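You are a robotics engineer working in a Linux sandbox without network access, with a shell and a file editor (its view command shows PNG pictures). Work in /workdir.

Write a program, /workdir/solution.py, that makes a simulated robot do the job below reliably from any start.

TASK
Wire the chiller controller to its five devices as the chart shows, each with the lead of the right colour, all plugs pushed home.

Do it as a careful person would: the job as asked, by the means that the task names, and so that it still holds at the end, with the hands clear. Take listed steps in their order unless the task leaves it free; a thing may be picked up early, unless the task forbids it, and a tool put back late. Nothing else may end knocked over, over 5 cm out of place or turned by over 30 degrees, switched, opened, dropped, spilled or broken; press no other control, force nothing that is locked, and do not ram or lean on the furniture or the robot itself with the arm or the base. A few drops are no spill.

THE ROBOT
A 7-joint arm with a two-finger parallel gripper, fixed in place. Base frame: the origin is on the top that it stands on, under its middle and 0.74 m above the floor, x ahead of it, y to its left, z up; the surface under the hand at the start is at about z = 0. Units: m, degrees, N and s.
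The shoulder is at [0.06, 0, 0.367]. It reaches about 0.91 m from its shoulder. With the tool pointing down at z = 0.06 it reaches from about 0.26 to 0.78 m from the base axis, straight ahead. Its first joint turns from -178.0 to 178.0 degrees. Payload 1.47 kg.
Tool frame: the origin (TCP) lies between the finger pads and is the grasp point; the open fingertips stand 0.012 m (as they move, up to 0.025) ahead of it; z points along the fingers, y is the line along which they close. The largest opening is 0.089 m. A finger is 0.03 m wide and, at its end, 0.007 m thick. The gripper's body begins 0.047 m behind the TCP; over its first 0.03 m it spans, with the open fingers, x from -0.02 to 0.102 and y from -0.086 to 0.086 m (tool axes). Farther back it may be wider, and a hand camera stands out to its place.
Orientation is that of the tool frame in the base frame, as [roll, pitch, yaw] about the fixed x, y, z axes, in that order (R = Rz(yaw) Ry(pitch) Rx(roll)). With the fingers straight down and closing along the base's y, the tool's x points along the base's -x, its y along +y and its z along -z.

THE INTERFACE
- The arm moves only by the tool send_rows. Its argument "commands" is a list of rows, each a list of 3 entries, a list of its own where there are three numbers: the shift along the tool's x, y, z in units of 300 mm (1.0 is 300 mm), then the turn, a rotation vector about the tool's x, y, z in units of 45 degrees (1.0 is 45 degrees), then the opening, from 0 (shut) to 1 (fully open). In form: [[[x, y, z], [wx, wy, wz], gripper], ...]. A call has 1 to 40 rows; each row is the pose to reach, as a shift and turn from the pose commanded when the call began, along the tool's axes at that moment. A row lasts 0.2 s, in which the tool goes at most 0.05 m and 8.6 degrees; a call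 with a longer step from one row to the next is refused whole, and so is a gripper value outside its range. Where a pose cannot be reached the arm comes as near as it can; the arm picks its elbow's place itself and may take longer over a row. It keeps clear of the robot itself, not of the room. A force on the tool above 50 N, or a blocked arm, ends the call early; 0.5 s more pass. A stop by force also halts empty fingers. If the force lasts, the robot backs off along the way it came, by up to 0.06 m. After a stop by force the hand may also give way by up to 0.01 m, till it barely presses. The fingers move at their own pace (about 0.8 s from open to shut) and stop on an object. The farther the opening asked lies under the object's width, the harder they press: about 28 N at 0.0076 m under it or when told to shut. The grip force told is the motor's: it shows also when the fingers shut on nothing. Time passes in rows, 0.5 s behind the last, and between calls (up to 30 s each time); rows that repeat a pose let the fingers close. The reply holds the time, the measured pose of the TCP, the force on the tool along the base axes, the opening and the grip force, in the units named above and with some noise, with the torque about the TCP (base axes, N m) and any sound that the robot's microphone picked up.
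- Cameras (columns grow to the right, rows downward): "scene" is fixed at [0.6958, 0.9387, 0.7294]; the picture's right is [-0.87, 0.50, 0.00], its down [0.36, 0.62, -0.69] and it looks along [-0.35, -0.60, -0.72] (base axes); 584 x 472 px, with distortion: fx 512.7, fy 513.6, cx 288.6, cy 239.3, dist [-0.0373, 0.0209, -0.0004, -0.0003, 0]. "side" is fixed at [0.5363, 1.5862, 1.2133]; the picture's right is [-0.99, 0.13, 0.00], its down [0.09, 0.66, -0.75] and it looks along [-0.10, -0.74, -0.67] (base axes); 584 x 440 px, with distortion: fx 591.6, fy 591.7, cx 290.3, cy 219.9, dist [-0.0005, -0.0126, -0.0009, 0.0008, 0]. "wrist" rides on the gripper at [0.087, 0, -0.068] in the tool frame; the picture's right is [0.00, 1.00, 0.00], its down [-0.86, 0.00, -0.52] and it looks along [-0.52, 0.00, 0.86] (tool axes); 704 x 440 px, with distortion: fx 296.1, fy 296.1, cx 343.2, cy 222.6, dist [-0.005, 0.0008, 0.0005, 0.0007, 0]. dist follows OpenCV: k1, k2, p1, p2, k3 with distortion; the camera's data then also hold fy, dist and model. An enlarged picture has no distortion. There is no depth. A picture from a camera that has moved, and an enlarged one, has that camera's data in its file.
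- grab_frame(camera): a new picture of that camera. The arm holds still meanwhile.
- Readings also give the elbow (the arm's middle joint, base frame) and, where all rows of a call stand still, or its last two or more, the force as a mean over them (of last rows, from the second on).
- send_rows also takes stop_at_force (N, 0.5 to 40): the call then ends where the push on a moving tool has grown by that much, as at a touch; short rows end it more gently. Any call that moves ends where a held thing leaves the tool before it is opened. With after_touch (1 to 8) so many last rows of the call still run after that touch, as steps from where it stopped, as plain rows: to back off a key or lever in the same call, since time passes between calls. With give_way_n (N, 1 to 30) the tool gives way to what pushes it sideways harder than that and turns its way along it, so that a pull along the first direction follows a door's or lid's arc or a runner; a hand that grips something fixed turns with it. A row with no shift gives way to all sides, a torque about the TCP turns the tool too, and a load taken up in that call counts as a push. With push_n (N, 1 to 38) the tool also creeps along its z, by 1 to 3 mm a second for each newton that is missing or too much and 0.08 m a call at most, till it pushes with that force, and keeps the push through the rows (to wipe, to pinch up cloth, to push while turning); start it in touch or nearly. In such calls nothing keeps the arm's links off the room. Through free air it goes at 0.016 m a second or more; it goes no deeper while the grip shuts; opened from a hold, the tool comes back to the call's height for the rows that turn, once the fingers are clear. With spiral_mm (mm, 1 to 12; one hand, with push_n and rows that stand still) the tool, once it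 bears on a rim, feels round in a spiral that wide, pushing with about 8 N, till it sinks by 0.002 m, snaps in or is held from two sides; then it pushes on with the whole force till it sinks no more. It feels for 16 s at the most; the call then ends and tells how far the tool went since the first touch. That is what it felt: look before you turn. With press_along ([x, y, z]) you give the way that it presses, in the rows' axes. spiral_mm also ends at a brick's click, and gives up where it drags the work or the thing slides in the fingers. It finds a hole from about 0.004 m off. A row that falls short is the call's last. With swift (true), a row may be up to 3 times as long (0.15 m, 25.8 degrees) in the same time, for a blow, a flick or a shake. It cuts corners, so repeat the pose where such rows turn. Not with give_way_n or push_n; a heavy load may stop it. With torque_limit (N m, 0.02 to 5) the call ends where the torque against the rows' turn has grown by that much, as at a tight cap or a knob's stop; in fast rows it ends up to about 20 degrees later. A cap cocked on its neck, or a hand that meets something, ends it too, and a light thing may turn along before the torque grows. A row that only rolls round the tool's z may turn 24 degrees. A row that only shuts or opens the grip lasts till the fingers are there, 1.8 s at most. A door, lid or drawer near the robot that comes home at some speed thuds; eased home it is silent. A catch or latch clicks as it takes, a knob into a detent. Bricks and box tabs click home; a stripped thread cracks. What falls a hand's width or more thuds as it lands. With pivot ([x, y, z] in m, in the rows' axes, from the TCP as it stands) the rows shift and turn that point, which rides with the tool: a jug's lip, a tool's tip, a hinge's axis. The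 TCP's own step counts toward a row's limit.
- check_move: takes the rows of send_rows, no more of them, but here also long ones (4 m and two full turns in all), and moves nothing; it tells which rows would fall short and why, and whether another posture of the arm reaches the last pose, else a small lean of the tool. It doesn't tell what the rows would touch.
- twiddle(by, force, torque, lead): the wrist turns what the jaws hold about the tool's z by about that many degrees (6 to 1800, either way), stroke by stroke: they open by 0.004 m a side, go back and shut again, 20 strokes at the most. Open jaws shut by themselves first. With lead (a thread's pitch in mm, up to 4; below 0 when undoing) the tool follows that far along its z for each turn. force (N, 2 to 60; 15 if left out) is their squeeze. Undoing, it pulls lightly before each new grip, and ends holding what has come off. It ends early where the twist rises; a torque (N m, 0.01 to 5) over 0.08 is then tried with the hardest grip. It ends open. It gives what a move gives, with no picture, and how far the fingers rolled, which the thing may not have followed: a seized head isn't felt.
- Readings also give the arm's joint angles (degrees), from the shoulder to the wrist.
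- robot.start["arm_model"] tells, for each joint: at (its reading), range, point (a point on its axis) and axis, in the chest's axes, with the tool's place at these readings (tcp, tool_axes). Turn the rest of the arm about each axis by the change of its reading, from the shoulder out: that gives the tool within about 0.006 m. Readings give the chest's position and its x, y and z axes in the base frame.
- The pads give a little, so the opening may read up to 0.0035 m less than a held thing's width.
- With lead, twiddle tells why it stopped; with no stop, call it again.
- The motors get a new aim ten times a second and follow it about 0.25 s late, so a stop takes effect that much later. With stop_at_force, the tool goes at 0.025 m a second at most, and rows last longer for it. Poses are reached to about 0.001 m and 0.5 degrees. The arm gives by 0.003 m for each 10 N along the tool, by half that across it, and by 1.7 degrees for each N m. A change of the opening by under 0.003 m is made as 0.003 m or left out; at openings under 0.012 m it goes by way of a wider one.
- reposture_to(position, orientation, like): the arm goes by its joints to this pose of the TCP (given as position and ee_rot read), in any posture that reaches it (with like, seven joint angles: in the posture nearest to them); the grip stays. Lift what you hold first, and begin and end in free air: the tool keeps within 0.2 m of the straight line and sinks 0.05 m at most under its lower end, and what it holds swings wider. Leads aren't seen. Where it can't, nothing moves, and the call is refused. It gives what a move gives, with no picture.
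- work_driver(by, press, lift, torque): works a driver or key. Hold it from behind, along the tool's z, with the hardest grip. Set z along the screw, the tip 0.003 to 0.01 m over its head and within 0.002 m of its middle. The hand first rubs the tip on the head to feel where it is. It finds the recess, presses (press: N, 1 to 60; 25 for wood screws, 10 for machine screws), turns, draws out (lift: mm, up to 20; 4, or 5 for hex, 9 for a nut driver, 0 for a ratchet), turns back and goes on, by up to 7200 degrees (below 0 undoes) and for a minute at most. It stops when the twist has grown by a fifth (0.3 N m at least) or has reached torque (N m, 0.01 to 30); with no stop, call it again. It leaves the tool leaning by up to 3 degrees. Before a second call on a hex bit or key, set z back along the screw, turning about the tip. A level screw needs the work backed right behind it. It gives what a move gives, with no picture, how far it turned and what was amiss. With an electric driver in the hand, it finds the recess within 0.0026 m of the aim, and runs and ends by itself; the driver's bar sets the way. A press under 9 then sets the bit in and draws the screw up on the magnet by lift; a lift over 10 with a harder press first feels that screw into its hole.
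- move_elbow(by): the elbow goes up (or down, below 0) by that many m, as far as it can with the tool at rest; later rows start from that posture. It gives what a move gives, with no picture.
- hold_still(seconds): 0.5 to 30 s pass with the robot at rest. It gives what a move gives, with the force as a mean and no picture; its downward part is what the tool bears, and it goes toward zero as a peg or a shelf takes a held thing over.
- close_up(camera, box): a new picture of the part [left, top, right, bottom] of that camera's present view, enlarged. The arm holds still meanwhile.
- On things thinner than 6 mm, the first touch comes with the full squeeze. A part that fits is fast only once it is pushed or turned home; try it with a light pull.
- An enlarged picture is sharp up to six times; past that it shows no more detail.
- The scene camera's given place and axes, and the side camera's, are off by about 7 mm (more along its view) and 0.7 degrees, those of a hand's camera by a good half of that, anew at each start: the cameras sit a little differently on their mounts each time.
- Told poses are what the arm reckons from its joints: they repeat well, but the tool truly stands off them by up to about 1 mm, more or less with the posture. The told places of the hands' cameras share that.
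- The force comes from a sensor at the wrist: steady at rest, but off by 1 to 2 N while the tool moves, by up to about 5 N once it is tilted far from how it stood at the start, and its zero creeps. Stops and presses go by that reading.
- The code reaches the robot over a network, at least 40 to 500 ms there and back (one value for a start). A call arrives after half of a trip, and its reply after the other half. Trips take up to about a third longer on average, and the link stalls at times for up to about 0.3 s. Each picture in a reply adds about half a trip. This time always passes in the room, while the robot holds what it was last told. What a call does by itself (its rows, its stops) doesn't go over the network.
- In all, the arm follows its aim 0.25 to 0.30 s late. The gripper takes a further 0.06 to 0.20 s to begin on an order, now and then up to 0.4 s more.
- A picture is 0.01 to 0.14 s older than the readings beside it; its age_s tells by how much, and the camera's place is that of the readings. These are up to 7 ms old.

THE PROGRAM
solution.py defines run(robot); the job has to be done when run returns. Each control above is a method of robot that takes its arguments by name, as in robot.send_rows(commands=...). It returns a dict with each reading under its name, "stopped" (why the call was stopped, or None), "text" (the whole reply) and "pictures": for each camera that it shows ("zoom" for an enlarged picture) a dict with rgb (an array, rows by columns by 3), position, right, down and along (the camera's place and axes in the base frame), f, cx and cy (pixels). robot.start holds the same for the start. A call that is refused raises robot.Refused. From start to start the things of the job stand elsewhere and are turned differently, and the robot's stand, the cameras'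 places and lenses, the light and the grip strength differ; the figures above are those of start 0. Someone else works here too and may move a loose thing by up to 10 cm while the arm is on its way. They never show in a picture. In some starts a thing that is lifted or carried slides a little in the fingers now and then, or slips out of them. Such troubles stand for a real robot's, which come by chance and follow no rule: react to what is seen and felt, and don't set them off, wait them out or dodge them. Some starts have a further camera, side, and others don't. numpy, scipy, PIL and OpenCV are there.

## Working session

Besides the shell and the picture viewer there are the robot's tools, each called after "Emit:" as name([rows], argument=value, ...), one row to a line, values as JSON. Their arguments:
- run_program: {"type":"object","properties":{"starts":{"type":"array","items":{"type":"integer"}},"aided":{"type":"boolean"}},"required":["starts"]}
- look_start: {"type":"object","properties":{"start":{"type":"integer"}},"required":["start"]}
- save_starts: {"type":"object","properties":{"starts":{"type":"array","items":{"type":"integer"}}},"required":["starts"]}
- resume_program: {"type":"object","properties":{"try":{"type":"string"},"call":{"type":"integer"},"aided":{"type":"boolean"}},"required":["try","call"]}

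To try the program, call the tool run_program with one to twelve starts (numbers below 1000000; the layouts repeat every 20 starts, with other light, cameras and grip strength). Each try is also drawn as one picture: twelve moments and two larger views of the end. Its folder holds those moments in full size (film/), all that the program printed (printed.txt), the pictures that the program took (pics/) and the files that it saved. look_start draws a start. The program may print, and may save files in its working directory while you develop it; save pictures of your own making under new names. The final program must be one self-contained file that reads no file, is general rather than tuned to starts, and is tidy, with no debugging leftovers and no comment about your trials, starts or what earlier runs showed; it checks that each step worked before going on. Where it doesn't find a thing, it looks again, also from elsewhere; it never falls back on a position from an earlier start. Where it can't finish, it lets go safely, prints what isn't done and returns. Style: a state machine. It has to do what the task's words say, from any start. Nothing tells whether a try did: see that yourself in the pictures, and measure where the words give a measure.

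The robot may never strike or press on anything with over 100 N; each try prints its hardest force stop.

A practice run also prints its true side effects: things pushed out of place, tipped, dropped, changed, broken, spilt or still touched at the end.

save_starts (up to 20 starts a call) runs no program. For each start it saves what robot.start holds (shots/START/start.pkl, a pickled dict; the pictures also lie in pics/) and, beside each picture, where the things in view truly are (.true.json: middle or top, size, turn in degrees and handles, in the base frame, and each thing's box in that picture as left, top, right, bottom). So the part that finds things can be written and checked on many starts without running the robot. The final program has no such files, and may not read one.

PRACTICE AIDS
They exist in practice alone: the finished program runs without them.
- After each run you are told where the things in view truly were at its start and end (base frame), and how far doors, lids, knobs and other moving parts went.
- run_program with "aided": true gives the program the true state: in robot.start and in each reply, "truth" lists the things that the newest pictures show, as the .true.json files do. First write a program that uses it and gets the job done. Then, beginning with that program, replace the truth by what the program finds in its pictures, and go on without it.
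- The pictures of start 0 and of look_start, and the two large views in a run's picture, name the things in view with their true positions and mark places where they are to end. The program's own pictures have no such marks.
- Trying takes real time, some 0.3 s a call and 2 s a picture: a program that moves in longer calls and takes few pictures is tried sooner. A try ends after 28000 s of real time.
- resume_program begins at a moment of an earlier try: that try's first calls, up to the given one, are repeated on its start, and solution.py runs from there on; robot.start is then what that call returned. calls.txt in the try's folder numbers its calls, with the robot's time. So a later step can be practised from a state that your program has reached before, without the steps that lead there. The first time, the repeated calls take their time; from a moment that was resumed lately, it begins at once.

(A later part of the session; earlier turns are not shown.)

View /workdir/tmp/m.png

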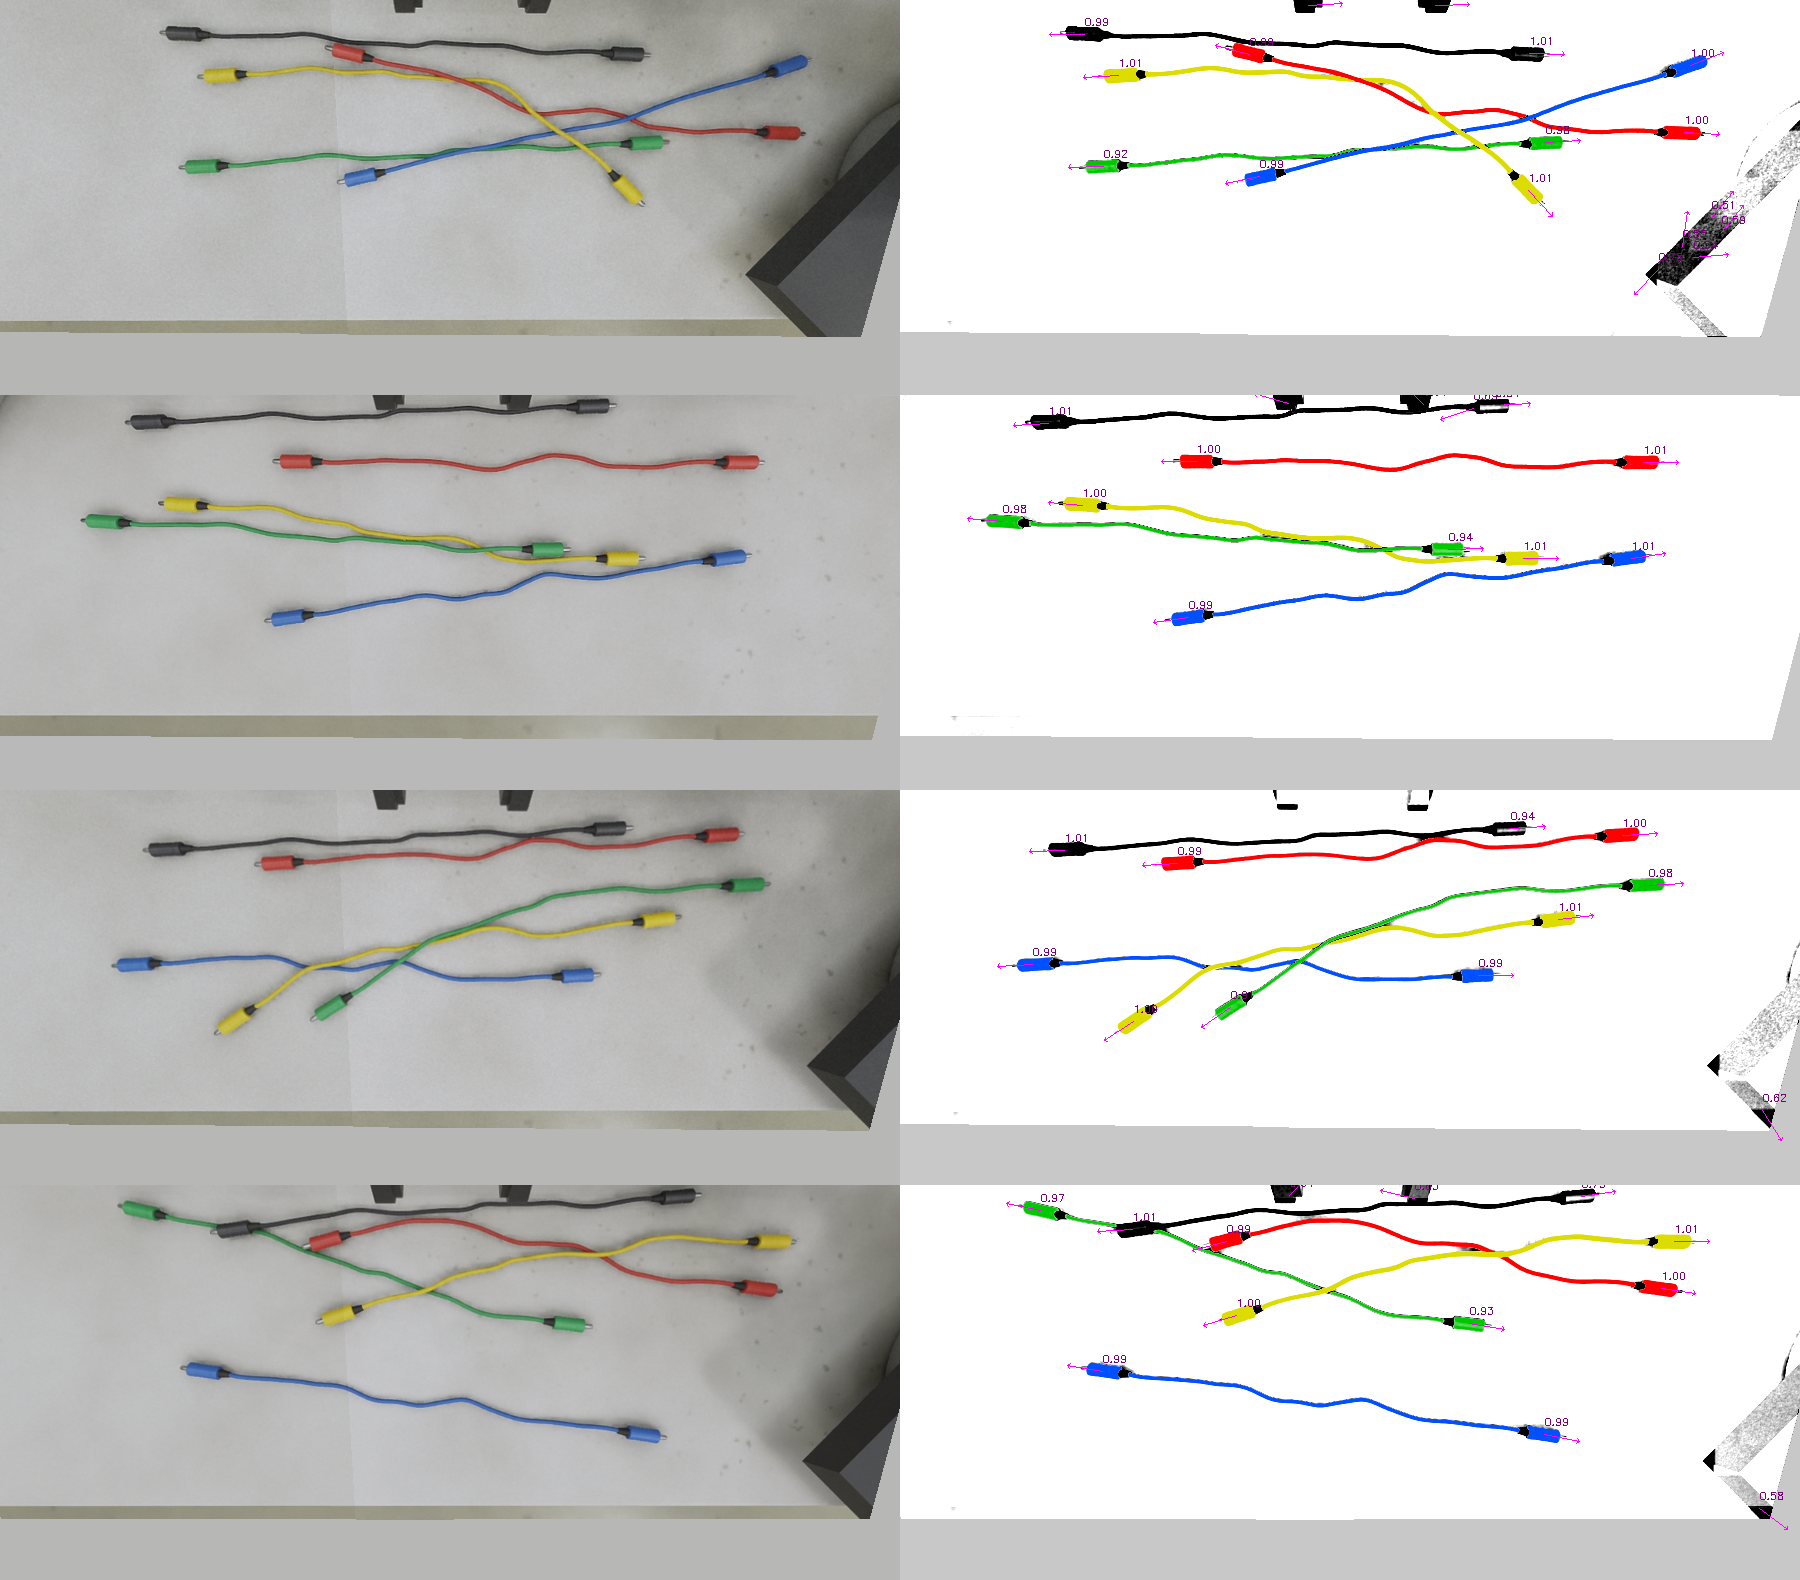

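```bash
cd /workdir; ls; ls dev runs; cat dev/p1_base.py
```

```text
dev
pics
runs
shots
solution.py
start0
tmp
dev:
ba0.py
ba1.py
dl.py
e1.py
e2.py
e3.py
e4.py
e5.py
e6.py
explib.py
geo.py
kin.py
mont.py
p1_base.py
p2_see.py
p3_leads.py
rig0.py
rigs.pkl
t1.py
top0.py
wrap.py

runs:
002_start0
003_start0
004_start0
005_start0
006_start1
006_start15
006_start17
006_start6
007_start0
"""Wire the chiller controller to its five devices as the chart shows."""
import cv2
import numpy as np
from scipy.optimize import least_squares, minimize
from scipy.spatial.transform import Rotation

UP = np.array([0.0, 0.0, 1.0])

# The unit, in its own frame: origin on the bench under port 3, x towards port 5, y into the panel, z up.
PORTS = {"1": -0.08, "2": -0.04, "3": 0.0, "4": 0.04, "5": 0.08}
DEVICES = {"PUMP": -0.294, "FLOW": -0.1725, "TEMP": 0.158, "VALVE": 0.233, "FAN": 0.3195}
SOCKETS = {**PORTS, **DEVICES}
SOCKET_Z, CONTROLLER_TOP, DEVICE_TOP = 0.04, 0.074, 0.065
HOLE_RADIUS, RING_RADIUS = 0.0033, 0.00365

# The leads. Places on a plug are measured along it from the middle of its body, towards the pin.
COLOURS = ("red", "black", "blue", "yellow", "green")
BODY_HALF, BODY_RADIUS, PIN_TIP, BOOT_END, CORD_RADIUS = 0.015, 0.007, 0.025, -0.025, 0.0025
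CORD_LENGTH = 0.39

# The hand.
FULL_OPENING, FINGER_TIP, FINGER_HALF, FINGER_THICK = 0.089, 0.025, 0.015, 0.007


class Trouble(Exception):
    """A step did not work."""


def unit(v):
    return np.asarray(v, float) / np.linalg.norm(v)


def direction(degrees):
    return np.array([np.cos(np.radians(degrees)), np.sin(np.radians(degrees)), 0.0])


def bearing(v):
    return np.degrees(np.arctan2(v[1], v[0]))


def wrap(degrees):
    return (degrees + 180.0) % 360.0 - 180.0


def turn(axis, degrees):
    return Rotation.from_rotvec(np.asarray(axis) * np.radians(degrees)).as_matrix()


def tool_axes(heading, lean=0.0, roll=0.0):
    """Fingers down, with the camera behind them as seen along `heading`; they lean ahead and roll about it."""
    ahead = direction(heading)
    side = np.cross(UP, ahead)
    return turn(ahead, roll) @ turn(side, -lean) @ np.column_stack([-ahead, side, -UP])


class Frame:
    """A level frame, given by its origin and yaw in the base frame."""

    def __init__(self, origin=(0.0, 0.0, 0.0), yaw=0.0):
        self.origin, self.yaw = np.array(origin, float), float(yaw)
        self.axes = turn(UP, yaw)

    def to_base(self, points):
        return np.asarray(points) @ self.axes.T + self.origin

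    def from_base(self, points):
        return (np.asarray(points) - self.origin) @ self.axes


# ---------------------------------------------------------------------------------------------- the arm

class Kinematics:
    """Forward and inverse kinematics from the arm model that the robot tells."""

    def __init__(self, start):
        model = start["arm_model"]
        chest, axes = np.array(start["chest position"]), np.array(start["chest axes"]).T
        self.at, self.limits = np.array(model["at"]), np.array(model["range"])
        self.points = np.array(model["point"]) @ axes.T + chest
        self.axes = np.array([unit(a) for a in np.array(model["axis"]) @ axes.T])
        self.cross = [np.cross(np.eye(3), a) for a in self.axes]
        self.tcp, self.tool = axes @ model["tcp"] + chest, axes @ np.array(model["tool_axes"]).T
        self.shoulder = self.points[0]

    def forward(self, joints):
        """The tool's place and axes, and each joint's point and axis."""
        rot, shift, points, axes = np.eye(3), np.zeros(3), [], []
        for angle, point, axis, k in zip(np.radians(joints - self.at), self.points, self.axes, self.cross):
            points.append(rot @ point + shift)
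            axes.append(rot @ axis)
            rot = rot @ (np.eye(3) + np.sin(angle) * k + (1 - np.cos(angle)) * k @ k)
            shift = points[-1] - rot @ point
        return rot @ self.tcp + shift, rot @ self.tool, np.array(points), np.array(axes)

    def solve(self, place, axes, side=None):
        """Joint angles for a pose, with the elbow high and room at the joints' ends; None if there are none.

        `side` (1 or -1) names the end of the last joint's range to use where the pose lies near both.
        """
        azimuth = bearing(place - self.shoulder)
        roll = wrap(azimuth - bearing(-axes[:, 0]) - 180.0)
        if side and roll * side < -120.0:
            roll += 360.0 * side
        joints = np.array([azimuth, 20.0, 0.0, 120.0, 0.0, 45.0, np.clip(roll, -160.0, 160.0)])
        low, high = self.limits.T
        for step in range(70):
            tcp, tool, points, spins = self.forward(joints)
            error = np.r_[place - tcp, 0.3 * Rotation.from_matrix(axes @ tool.T).as_rotvec()]
            jacobian = np.vstack([np.cross(spins, tcp - points).T, 0.3 * spins.T])
            inverse = jacobian.T @ np.linalg.inv(jacobian @ jacobian.T + 1e-4 * np.eye(6))
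            wish = np.maximum(low + 15 - joints, 0) - np.maximum(joints - high + 15, 0)
            wish[3], wish[2] = 0.0, wish[2] - 0.05 * joints[2]
            change = np.degrees(inverse @ error)
            if step < 60:
                change += (np.eye(7) - inverse @ jacobian) @ wish
            joints = np.clip(joints + change * min(1.0, 15.0 / (np.abs(change).max() + 1e-9)), low + 4, high - 4)
        return joints if np.linalg.norm(error) < 5e-4 else None


class Hand:
    """Moves the tool and takes pictures. All poses are in `frame`."""

    def __init__(self, robot):
        self.robot, self.reply = robot, robot.start
        self.kinematics = Kinematics(robot.start)
        self.frame = Frame()
        self.mount = np.zeros(6)
        self.opening = robot.start["grip_width"]

    @property
    def place(self):
        return self.frame.from_base(self.reply["position"])

    @property
    def axes(self):
        return self.frame.axes.T @ Rotation.from_euler("xyz", self.reply["ee_rot"], degrees=True).as_matrix()

    @property
    def force(self):
        return self.frame.axes.T @ self.reply.get("mean force", self.reply["wrist_force"])

    @property
    def width(self):
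        return self.reply["grip_width"]

    @property
    def shoulder(self):
        return self.frame.from_base(self.kinematics.shoulder)

    def joints_for(self, place, axes, side=None):
        return self.kinematics.solve(self.frame.to_base(place), self.frame.axes @ axes, side)

    def row(self, shift=(0.0, 0.0, 0.0), spin=(0.0, 0.0, 0.0)):
        return [[float(v) / 0.3 for v in shift], [float(v) / 45.0 for v in spin],
                float(np.clip(self.opening / FULL_OPENING, 0.0, 1.0))]

    def send(self, rows, **options):
        try:
            self.reply = self.robot.send_rows(commands=rows, **options)
        except self.robot.Refused as refusal:
            raise Trouble(f"a move was refused: {refusal}") from refusal
        return self.reply["stopped"]

    def rows_to(self, place, axes, step):
        shift = self.axes.T @ (place - self.place)
        spin = Rotation.from_matrix(self.axes.T @ axes).as_rotvec(degrees=True)
        count = int(min(36, max(1, np.ceil(np.linalg.norm(shift) / step), np.ceil(np.linalg.norm(spin) / 7.5))))
        return [self.row(shift * k / count, spin * k / count) for k in range(1, count + 1)]

    def move(self, place, axes=None, step=0.03, rest=1, **options):
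        """A straight move. Returns why it was stopped, or None."""
        rows = self.rows_to(np.asarray(place), self.axes if axes is None else axes, step)
        return self.send(rows + rows[-1:] * rest, **options)

    def swing(self, place, axes, side=None):
        """A move by the joints, into a posture with the elbow high."""
        joints = self.joints_for(place, axes, side)
        if joints is None:
            raise Trouble("a pose is out of reach")
        try:
            self.reply = self.robot.reposture_to(
                position=self.frame.to_base(place).tolist(), like=joints.tolist(),
                orientation=Rotation.from_matrix(self.frame.axes @ axes).as_euler("xyz", degrees=True).tolist())
        except self.robot.Refused as refusal:
            raise Trouble(f"a swing was refused: {refusal}") from refusal
        return self.reply["stopped"]

    def grip(self, opening):
        self.opening = opening
        self.send([self.row()] * 2)

    def look(self, box=None, camera="wrist"):
        """A picture, or an enlarged part of one, from the hand at rest."""
        if box is None:
            picture = self.robot.grab_frame(camera=camera)["pictures"][camera]
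        else:
            picture = self.robot.close_up(camera=camera, box=[int(round(v)) for v in box])["pictures"]["zoom"]
        return View(picture, self.frame, self.mount if camera == "wrist" else None)
```

```bash
cd /workdir; cat dev/p2_see.py dev/p3_leads.py
```

```text
# --------------------------------------------------------------------------------------------- pictures

class View:
    """A picture with its camera, placed in a frame. `mount` corrects the camera's told place and axes."""

    def __init__(self, picture, frame, mount=None):
        self.picture, self.rgb = picture, np.ascontiguousarray(picture["rgb"])
        self.place = frame.from_base(picture["position"])
        self.axes = frame.axes.T @ np.column_stack([picture["right"], picture["down"], picture["along"]])
        if mount is not None:
            self.place = self.place + self.axes @ mount[:3]
            self.axes = self.axes @ Rotation.from_rotvec(mount[3:]).as_matrix()
        self.focal = np.array([picture["f"], picture.get("fy", picture["f"])])
        self.centre = np.array([picture["cx"], picture["cy"]])
        self.size = np.array(self.rgb.shape[1::-1])

    def project(self, points):
        seen = (np.asarray(points) - self.place) @ self.axes
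        depth = np.maximum(seen[..., 2], 1e-3)
        x, y = np.clip(seen[..., 0] / depth, -3, 3), np.clip(seen[..., 1] / depth, -3, 3)
        if "dist" in self.picture:
            k1, k2, p1, p2, _ = self.picture["dist"]
            r = np.minimum(x * x + y * y, 2.5)
            gain = 1 + k1 * r + k2 * r * r
            x, y = x * gain + 2 * p1 * x * y + p2 * (r + 2 * x * x), y * gain + p1 * (r + 2 * y * y) + 2 * p2 * x * y
        return np.stack([x, y], -1) * self.focal + self.centre

    def shows(self, points, margin=0):
        pixels = self.project(points)
        return np.all((pixels >= margin) & (pixels <= self.size - 1 - margin), -1)

    def sample(self, image, points):
        """The values of `image` (the picture, or something made from it) at a grid of points."""
        pixels = self.project(points).astype(np.float32)
        return cv2.remap(image, pixels[..., 0], pixels[..., 1], cv2.INTER_LINEAR, borderMode=cv2.BORDER_REPLICATE)

    def grey(self, blur=0.0):
        grey = self.rgb.astype(np.float32).mean(2)
        return cv2.GaussianBlur(grey, (0, 0), blur) if blur else grey


def grid(origin, across, xs, down, ys):
    return np.asarray(origin) + xs[None, :, None] * np.asarray(across) + ys[:, None, None] * np.asarray(down)


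def correlate(image, template, floor):
    """Normalised correlation in which patches with less contrast than `floor` score low."""
    template = ((template - template.mean()) / template.std()).astype(np.float32)
    rows, cols = template.shape

    def mean(a):
        return cv2.blur(a, (cols, rows), anchor=(0, 0))[:a.shape[0] - rows + 1, :a.shape[1] - cols + 1]

    variance = np.maximum(mean(image * image) - mean(image) ** 2, 0)
    return cv2.matchTemplate(image, template, cv2.TM_CCORR) / template.size / np.sqrt(variance + floor ** 2)


def refine(cost, first, steps, tolerance=0.02):
    """Minimises `cost` near `first`; `steps` gives the scale of each number."""
    first, steps = np.asarray(first, float), np.asarray(steps, float)
    simplex = np.vstack([np.zeros(len(first)), np.eye(len(first))])
    result = minimize(lambda q: cost(first + q * steps), simplex[0], method="Nelder-Mead",
                      options={"initial_simplex": simplex, "xatol": tolerance, "fatol": 1.0, "maxfev": 600})
    return first + result.x * steps, result.fun


def unit_top(step):
    """Points on the top faces of the controller and the terminal boxes, and their brightness (nan: elsewhere)."""
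    x, y = np.meshgrid(np.arange(-0.35, 0.35, step), np.arange(0.002, 0.104, step))
    z, shade = np.full(x.shape, CONTROLLER_TOP), np.where(np.abs(x) < 0.104, 1.0, np.nan)
    shade[(np.abs(x + 0.038) < 0.049) & (np.abs(y - 0.0605) < 0.0175)] = 0.0  # display
    shade[(np.abs(x) < 0.085) & (np.abs(y - 0.093) < 0.005)] = 0.65  # name
    for at in (0.034, 0.056, 0.078):
        shade[np.hypot(x - at, y - 0.061) < 0.0078] = 0.3  # keys
    for at in PORTS.values():
        shade[(np.abs(x - at) < 0.007) & (np.abs(y - 0.016) < 0.011)] = 0.5  # port numbers
    for at in DEVICES.values():
        box = (np.abs(x - at) < 0.027) & (y < 0.034)
        shade[box], z[box] = 0.1, DEVICE_TOP
        shade[(np.abs(x - at) < 0.023) & (np.abs(y - 0.017) < 0.013)] = 0.85  # labels
    return np.dstack([x, y, z]), shade


def find_unit(view):
    """The unit's frame as a picture in the base frame shows it, and how well it matches (0 to 1)."""
    grey, step = view.grey(1.0), 0.005
    points, shade = unit_top(step)
    columns = np.abs(points[0, :, 0]) < 0.104
    template, corner = np.nan_to_num(shade[:, columns]), points[0, columns][0]
    span, guesses = np.arange(-1.1, 1.1, step), []
    for yaw in range(0, 360, 6):
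        plane = grid(CONTROLLER_TOP * UP, direction(yaw), span, direction(yaw + 90), span)
        _, score, _, (i, j) = cv2.minMaxLoc(correlate(view.sample(grey, plane) * view.shows(plane), template, 12))
        guesses.append((score, *(plane[j, i] - turn(UP, yaw) @ corner)[:2], yaw))
    points, shade = unit_top(0.002)
    points, shade = points[~np.isnan(shade)], shade[~np.isnan(shade)]

    def mismatch(q):
        seen = view.sample(grey, Frame((q[0], q[1], 0), q[2]).to_base(points)[None])[0]
        return -np.mean((seen - seen.mean()) * (shade - shade.mean())) / shade.std() / np.hypot(seen.std(), 5)

    fits = [refine(mismatch, guess[1:], (0.005, 0.005, 2.5)) for guess in sorted(guesses)[-5:]]
    (x, y, yaw), cost = min(fits, key=lambda fit: fit[1])
    return Frame((x, y, 0), yaw), -cost


def socket_place(name):
    return np.array([SOCKETS[name], 0.0, SOCKET_Z])


def socket_scores(view, name, reach):
    """How well an empty socket matches on the panel around its expected place: the scores and their points."""
    step, half = 0.0002, 27
    near = np.arange(-half, half + 1) * step
    radius = np.hypot(near[None], near[:, None])
    if name in PORTS:
        template = np.clip((radius - HOLE_RADIUS) / 0.0004 + 0.5, 0, 1)
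    else:
        template = np.exp(-((radius - RING_RADIUS) / 0.0004) ** 2)
    span = np.arange(-half - round(reach / step), half + round(reach / step) + 1) * step
    plane = grid(socket_place(name), (1, 0, 0), span, -UP, span)
    scores = correlate(view.sample(view.grey(), plane), template, 2.0)
    plane = plane[half:-half, half:-half]
    return scores * view.shows(plane, 12), plane


def find_socket(view, name, reach):
    """Where the picture shows an empty socket on the panel, or None."""
    scores, plane = socket_scores(view, name, reach)
    _, best, _, (i, j) = cv2.minMaxLoc(scores)
    if best < (0.85 if name in PORTS else 0.55) or min(i, j) == 0 or max(i, j) == len(scores) - 1:
        return None
    weights = np.maximum(scores[j - 1:j + 2, i - 1:i + 2] - 0.9 * best, 0)
    return np.tensordot(weights, plane[j - 1:j + 2, i - 1:i + 2], 2) / weights.sum()


def fit_mount(sightings, frame, mount):
    """The unit's frame and the hand camera's mount that agree best with (picture, socket, pixel) sightings."""
    def errors(q):
        trial, out = Frame(q[:3], q[3]), []
        for picture, name, pixel in sightings:
            view, place = View(picture, trial, q[4:]), socket_place(name)
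            out.append((view.project(place) - pixel) / view.focal * np.linalg.norm(place - view.place) / 0.0002)
        return np.concatenate(out + [q[2:3] / 0.002, q[4:7] / 0.004, q[7:] / 0.007])

    scale = np.r_[[0.001] * 3, 0.1, [0.001] * 6]
    fit = least_squares(errors, np.r_[frame.origin, frame.yaw, mount], x_scale=scale, loss="soft_l1", f_scale=2.0)
    misses = np.linalg.norm(fit.fun[:2 * len(sightings)].reshape(-1, 2), axis=1) * 0.0002
    return Frame(fit.x[:3], fit.x[3]), fit.x[4:], float(np.median(misses))


# ------------------------------------------------------------------------------------- seeing the leads

HUES = {"red": 3.0, "yellow": 52.0, "green": 138.0, "blue": 215.0}


def ramp(value, low, high):
    return np.clip((value - low) / (high - low), 0.0, 1.0)


def balanced(view):
    """The picture, scaled so that the bench is white."""
    rgb = view.rgb.astype(np.float32)
    pixels = rgb[::4, ::4].reshape(-1, 3)
    pixels = pixels[np.ptp(pixels, axis=1) < 0.25 * pixels.max(1) + 8]
    bright = pixels[pixels.sum(1) >= np.percentile(pixels.sum(1), 60)]
    return rgb / np.maximum(np.median(bright, 0), 1.0).astype(np.float32)


def tints(image):
    """For each bright colour, how far each pixel of a balanced picture has it (0 to 1)."""
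    hue, saturation, value = cv2.split(cv2.cvtColor(image, cv2.COLOR_RGB2HSV))
    strength = ramp(saturation * value / (value + 0.08), 0.25, 0.45)
    return {colour: strength * ramp(np.abs(wrap(hue - at)), 30.0, 18.0) for colour, at in HUES.items()}


def darkness(image, tint, size):
    """How far each pixel is black against its surroundings within `size` pixels."""
    grey = image.mean(2)
    around = cv2.morphologyEx(cv2.blur(grey, (3, 3)), cv2.MORPH_CLOSE, np.ones((size | 1, size | 1), np.uint8))
    return ramp(grey / np.maximum(around, 0.3), 0.72, 0.52) * (1 - np.clip(2 * sum(tint.values()), 0, 1))


class Plug:
    """A plug: the middle of its body, and the heading and rise of its pin in degrees."""

    def __init__(self, colour, place, heading, rise=0.0, score=0.0):
        self.colour, self.place, self.heading, self.rise, self.score = colour, np.array(place), heading, rise, score

    @property
    def axis(self):
        return direction(self.heading) * np.cos(np.radians(self.rise)) + UP * np.sin(np.radians(self.rise))


def outline(eye, place, axis, grow):
    """Points on the outline of a plug's body as seen from `eye`, moved outward by `grow`: sides, front, rear."""
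    side = unit(np.cross(axis, place - eye))
    near = np.cross(axis, side)
    near *= np.sign(near @ (eye - place))
    radius, half = BODY_RADIUS + grow, BODY_HALF + grow
    along = np.linspace(-0.013, 0.013, 14)[:, None] * axis
    parts = [np.vstack([along + (radius - 0.0003) * side, along - (radius - 0.0003) * side])]
    for end in (1, -1):
        faces_eye = end * axis @ (eye - place) > half
        angles = np.radians([25, 35, 42, 49, 56, 124, 131, 138, 145, 155])[:, None]
        arc = np.cos(angles) * side + np.sin(angles) * (-near if faces_eye else near)
        parts.append(end * (half - 0.0002) * axis + (radius - 0.0003) * arc)
    return [place + part for part in parts]


class Sight:
    """A picture prepared for fitting the outline of a plug of one colour."""

    def __init__(self, view, colour):
        self.view = view
        image = balanced(view)
        tint = tints(image)
        if colour == "black":
            self.inside = ramp(np.log(image.mean(2) + 0.02), 0.0, -1.2) * (1 - np.clip(2 * sum(tint.values()), 0, 1))
        else:
            self.inside = tint[colour]
        self.inside = self.inside.astype(np.float32)

    def contrast(self, place, axis, band):
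        """How much more plug there is just inside the outline than just outside it: sides, front, rear."""
        inner, outer = (outline(self.view.place, place, axis, grow) for grow in (-band, band))
        return np.array([np.mean(self.view.sample(self.inside, a[None]) - self.view.sample(self.inside, b[None]))
                         for a, b in zip(inner, outer)])


def fit_plug(sights, plug):
    """The plug's pose from its outline in close pictures; with two of them, its height and rise as well."""
    pose = np.r_[plug.place[:2], plug.heading, plug.place[2], plug.rise]
    count = 5 if len(sights) > 1 else 3

    def make(q):
        x, y, heading, z, rise = np.r_[q, pose[count:]]
        return Plug(plug.colour, (x, y, z), heading, rise)

    def cost(q, band):
        trial = make(q)
        seen = np.mean([sight.contrast(trial.place, trial.axis, band) for sight in sights], 0) @ (0.5, 0.25, 0.25)
        return 0.002 * (trial.rise / 5) ** 2 + 0.002 * ((trial.place[2] - BODY_RADIUS) / 0.003) ** 2 - seen

    q = pose[:count]
    for band in (0.003, 0.0015, 0.0007):
        steps = np.array([band, band, band * 2000, band, band * 2000])[:count]
        q, least = refine(lambda q: cost(q, band), q, steps, 0.05)
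    fitted = make(q)
    fitted.score = -least
    return fitted


class Bench:
    """A map of the bench in front of the panel, in the unit's frame: where each colour of lead lies."""

    STEP = 0.001

    def __init__(self, views, box, hidden):
        """`box` is (x0, y0, x1, y1); `hidden(view, points)` tells which points a view cannot be trusted with."""
        self.corner = np.array([box[0], box[1], 0.005])
        xs, ys = np.arange(0, box[2] - box[0], self.STEP), np.arange(0, box[3] - box[1], self.STEP)
        self.points = grid(self.corner, (1, 0, 0), xs, (0, 1, 0), ys)
        image, self.known = np.ones(self.points.shape, np.float32), np.zeros(self.points.shape[:2], bool)
        for view in views:
            fresh = view.shows(self.points, 2) & ~hidden(view, self.points) & ~self.known
            pixel = np.linalg.norm(self.points.mean((0, 1)) - view.place) / view.focal[0]
            smooth = cv2.GaussianBlur(balanced(view), (0, 0), max(0.3, 0.35 * self.STEP / pixel))
            image[fresh] = view.sample(smooth, self.points)[fresh]
            self.known |= fresh
        self.image = np.where(self.known[..., None], image, np.median(image[self.known], 0)).astype(np.float32)
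        self.maps = tints(self.image)
        self.maps["black"] = darkness(self.image, self.maps, 25)
        self.taken = sum(self.maps.values()) > 0.5

    def at(self, layer, points):
        pixels = ((np.asarray(points) - self.corner)[..., :2] / self.STEP).astype(np.float32).reshape(1, -1, 2)
        values = cv2.remap(layer.astype(np.float32), pixels[..., 0], pixels[..., 1], cv2.INTER_LINEAR)
        return values.reshape(np.shape(points)[:-1])

    def plugs(self, colour):
        """The plugs of a colour that lie on the bench, the clearest first."""
        own = self.maps[colour]
        solid = cv2.GaussianBlur(own, (0, 0), 4.0)
        peaks = np.argwhere((solid > 0.6) & (solid == cv2.dilate(solid, np.ones((9, 9), np.uint8))))
        found = []
        for j, i in sorted(peaks, key=lambda p: -solid[tuple(p)])[:40]:
            if all(np.linalg.norm(self.points[j, i, :2] - p.place[:2]) > 0.012 for p in found if p.score > 0.6):
                found.append(self.plug_near(colour, self.points[j, i]))
        kept = []
        for plug in sorted(found, key=lambda p: -p.score):
            if plug.score > 0.5 and all(np.linalg.norm(plug.place - p.place) > 0.013 for p in kept):
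                kept.append(plug)
        return kept

    def plug_near(self, colour, point):
        def patch(along, across):
            return np.array([(a, b, 0.0) for a in along for b in across]) / 1000

        body, boot = patch(range(-12, 13, 3), (-4.5, 0, 4.5)), patch((-19.5, -21, -22.5), (-1, 1))
        beside = np.vstack([patch(range(-12, 13, 4), (-11, 11)), patch((-21, -24), (-7, 7))])
        ahead = patch((19, 21, 23), (-5.5, 5.5))
        pin, cord = patch((28, 31), (-1.5, 0, 1.5)), patch((-29, -32), (-2, 0, 2))
        own, dark = self.maps[colour], self.maps["black"]

        def scores(poses):
            axes = Rotation.from_rotvec(np.radians(poses[:, 2:]) * UP).as_matrix()

            def mean(layer, part):
                return self.at(layer, np.einsum("nij,mj->nmi", axes, part) + poses[:, None] * (1, 1, 0)).mean(1)

            return (0.8 * mean(own, body) - 0.5 * mean(own, beside) - 0.3 * mean(own, ahead)
                    + 0.12 * mean(dark, boot) + 0.1 * (mean(own, cord) - mean(own, pin)))

        poses = np.array([(*(point + shift * direction(h))[:2], h) for h in range(0, 360, 10)
                          for shift in np.arange(-0.009, 0.01, 0.003)])
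        best, cost = refine(lambda q: -scores(q[None])[0], poses[scores(poses).argmax()], (0.002, 0.002, 6.0), 0.1)
        return Plug(colour, (best[0], best[1], BODY_RADIUS), wrap(best[2]), score=-cost)
```

```bash
cd /workdir; cat dev/e5.py dev/wrap.py dev/dl.py dev/t1.py dev/mont.py
```

```text
PORT_VIEWS = ((0.0, -0.06, 0.13, 90, 10, 0), (0.0, -0.055, 0.11, 120, 10, 0), (0.0, -0.055, 0.11, 60, 10, 0),
              (0.0, -0.045, 0.11, 90, 0, 22), (0.0, -0.045, 0.11, 90, 0, -22), (0.0, -0.05, 0.08, 90, 0, 0))
def run(robot):
    hand = Hand(robot)
    frame, match = find_unit(View(robot.start['pictures']['scene'], Frame()))
    log('unit', frame.origin, frame.yaw, match)
    hand.frame = frame
    hand.move(np.r_[hand.place[:2], 0.38])
    hand.swing(np.array([0, -0.13, 0.33]), tool_axes(90, -18))
    v = hand.look()
    frame, match = find_unit(View(v.picture, Frame()))
    log('unit', frame.origin, frame.yaw, match)
    hand.frame = frame
    sightings = []
    for x, y, z, heading, lean, roll in PORT_VIEWS:
        hand.swing(np.array([x, y, z]), tool_axes(heading, lean, roll))
        view = hand.look((120, 100, 570, 382))
        for name in PORTS:
            found = find_socket(view, name, 0.016 if len(sightings) < 10 else 0.006)
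            log(name, None if found is None else (found - socket_place(name)) * 1000)
            if found is not None: sightings.append((view.picture, name, view.project(found)))
        if sightings:
            hand.frame, hand.mount, miss = fit_mount(sightings, hand.frame, hand.mount)
        log('fit', hand.frame.origin, hand.frame.yaw, hand.mount * 1000, miss)
    print('fit', hand.frame.origin, hand.frame.yaw, hand.mount * 1000, miss, len(sightings))
    hand.grip(0.025)
    hand.swing(np.array([0, -0.13, 0.33]), tool_axes(90, -18))
    views = [hand.look(), hand.look((0, 10, 420, 273)), hand.look((284, 10, 704, 273))]
    looks = []
    truth = [t for t in robot.start['truth'] if 'plug' in t['name']] if isinstance(robot.start['truth'], list) else [t for t in robot.start['truth']['things'] if 'plug' in t['name']]
    for t in truth:
        P = hand.frame.from_base(t['centre']); h = wrap(t['yaw'] + 90 - hand.frame.yaw)
        if direction(h)[0] * P[0] < 0: h = wrap(h + 180)
        d = np.linalg.norm((P - hand.shoulder)[:2])
        if not 0.25 < d < 0.66 or P[0] * hand.shoulder[0] < 0: continue
        try:
            hand.swing(P + 0.05 * direction(h) + [0, 0, 0.12], tool_axes(h))
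            a = hand.look(); b = hand.look(np.r_[a.project(P) - (100, 62), a.project(P) + (100, 62)].clip(0, 700))
            hand.move(P - 0.004 * direction(h) + [0, 0, 0.06], tool_axes(h), rest=2)
            c = hand.look(); e = hand.look(np.r_[c.project(P) - (100, 62), c.project(P) + (100, 62)].clip(0, 700))
            looks.append((t['name'], P, h, [v.picture for v in (a, b, c, e)]))
            hand.move(hand.place + [0, 0, 0.08])
        except Trouble as e: log(e)
    dump('data', dict(frame=(hand.frame.origin, hand.frame.yaw), mount=hand.mount, survey=[v.picture for v in views], looks=looks, truth=truth))


# ======== development wrapper (not part of the final program)
import pickle, time, traceback, builtins
def log(*a):
    with open('log.txt', 'a') as f: builtins.print(*a, file=f)
np.set_printoptions(precision=4, suppress=True, linewidth=200)
class Spy:
    def __init__(s, r): s._r = r; s.start = r.start; s.Refused = r.Refused; s.n = 0
    def __getattr__(s, name):
        f = getattr(s._r, name)
        def call(**k):
            s.n += 1
            try: r = f(**k)
            except s.Refused as e:
                log(f'#{s.n} {name} REFUSED {e}'); s.n -= 1; raise
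            o = {a: b for a, b in k.items() if a not in ('commands', 'position', 'orientation', 'like')}
            if 'position' in r and 'joint angles' in r:
                fr = HAND[0].frame if HAND else Frame()
                extra = [l for l in r['text'].split('\n') if ':' not in l[:45] or l.startswith('heard') or l.startswith('stopped') or l.startswith('spiral')]
                log(f"  #{s.n} {name[:4]} {len(k.get('commands', []))} {o or ''} t{r['time_s']} p{(fr.from_base(r['position'])*1000).round(1)} F{(fr.axes.T@r['wrist_force']).round(1)} w{r['grip_width']*1000:.1f}/{r['grip_force']} J{np.round(r['joint angles']).astype(int)} {extra or ''}")
            else: log(f'  #{s.n} {name} {o}', r['text'][:200] if name == 'check_move' else '')
            return r
        return call
HAND = []
_hand_init = Hand.__init__
def _hi(self, robot): _hand_init(self, robot); HAND[:] = [self]
Hand.__init__ = _hi
def dump(name, obj): pickle.dump(obj, open(name + '.pkl', 'wb'))
_run = run
def run(robot):
    try: _run(Spy(robot))
    except Exception: print(traceback.format_exc()); log(traceback.format_exc())
import pickle,glob,sys
exec(open('/workdir/dev/p1_base.py').read()); exec(open('/workdir/dev/p2_see.py').read()); exec(open('/workdir/dev/p3_leads.py').read())
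from mont import mont
np.set_printoptions(precision=4,suppress=True,linewidth=200)
def data(run):
    d=pickle.load(open(f'/workdir/runs/{run}/data.pkl','rb')); d['F']=Frame(*d['frame']); return d
COL={'red':(0,0,255),'yellow':(0,220,220),'green':(0,200,0),'blue':(255,80,0),'black':(0,0,0)}
def draw(b,plugs,both=True):
    im=np.clip(b.image[...,::-1]*190,0,255).astype(np.uint8).copy(); cl=np.full(im.shape,255.,np.float32)
    for c,m in b.maps.items(): cl=cl*(1-m[...,None])+m[...,None]*np.array(COL[c],np.float32)
    cl[~b.known]=200; cl=cl.astype(np.uint8).copy()
    px=lambda p: tuple(int(round(v)) for v in ((p-b.corner)/b.STEP)[:2])
    for p in plugs:
        cv2.arrowedLine(cl,px(p.place),px(p.place+0.035*p.axis),(255,0,255),1)
    im=im[::-1].copy(); cl=cl[::-1].copy()
    for p in plugs: u,v=px(p.place); cv2.putText(cl,'%.2f'%p.score,(u,len(cl)-v-10),0,.35,(120,0,120))
    return np.hstack([im,cl]) if both else cl
from dl import *
import time
ims=[]
for s in (1,6,15,17):
    d=data(f'006_start{s}'); F=d['F']
    views=[View(p,F,d['mount']) for p in d['survey']]
    t=time.time()
    b=Bench(views[1:],(-0.45,-0.42,0.45,-0.025),lambda v,P:np.zeros(P.shape[:2],bool))
    pl=[p for c in COLOURS for p in b.plugs(c)]
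    print(s,len(pl),'%.1fs'%(time.time()-t))
    for t in d['truth']:
        P=F.from_base(t['centre']); c=[p for p in pl if p.colour==t['name'].split()[0]]
        p=min(c,key=lambda p:np.linalg.norm(p.place-P)); print('(%.1f %.1f %.0f)'%(*((p.place-P)[:2]*1000),(p.heading+F.yaw-t['yaw'])%180-90),end=' ')
    print()
    ims.append(draw(b,pl))
    for name,P,h,pics in d['looks']:
        c=name.split()[0]; p=min([p for p in pl if p.colour==c],key=lambda p:np.linalg.norm(p.place-P))
        ss=[Sight(View(pics[k],F,d['mount']),c) for k in (1,3)]
        out=''
        for q in (fit_plug(ss[:1],p),fit_plug(ss[1:],p),fit_plug(ss,p)):
            e=(q.place-P)*1000; out+=' | al %.1f ac %.1f z %.1f h %.1f rise %.1f s %.2f'%(e@direction(h),e@direction(h+90),q.place[2]*1000,wrap(q.heading-h),q.rise,q.score)
        print('  ',c,out)
mont(ims,1,'../tmp/m.png')
import sys,pickle,cv2,numpy as np
def load(f):
    if f.endswith('.pkl'): return pickle.load(open(f,'rb'))['rgb'][...,::-1]
    return cv2.imread(f)
def mont(ims,cols,out,names=None,scale=1):
    ims=[cv2.resize(np.ascontiguousarray(i),None,fx=scale,fy=scale,interpolation=cv2.INTER_AREA if scale<1 else cv2.INTER_CUBIC) for i in ims]
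    H=max(i.shape[0] for i in ims); W=max(i.shape[1] for i in ims)
    rows=(len(ims)+cols-1)//cols
    m=np.zeros((rows*H,cols*W,3),np.uint8)
    for k,i in enumerate(ims):
        i=i.copy()
        if names: cv2.putText(i,names[k],(4,16),0,0.5,(255,0,255),1)
        m[k//cols*H:k//cols*H+i.shape[0],k%cols*W:k%cols*W+i.shape[1]]=i
    cv2.imwrite(out,m)
if __name__=='__main__':
    fs=sys.argv[4:]
    mont([load(f) for f in fs],int(sys.argv[2]),sys.argv[1],[f.split('/')[-1] for f in fs],float(sys.argv[3]))
```

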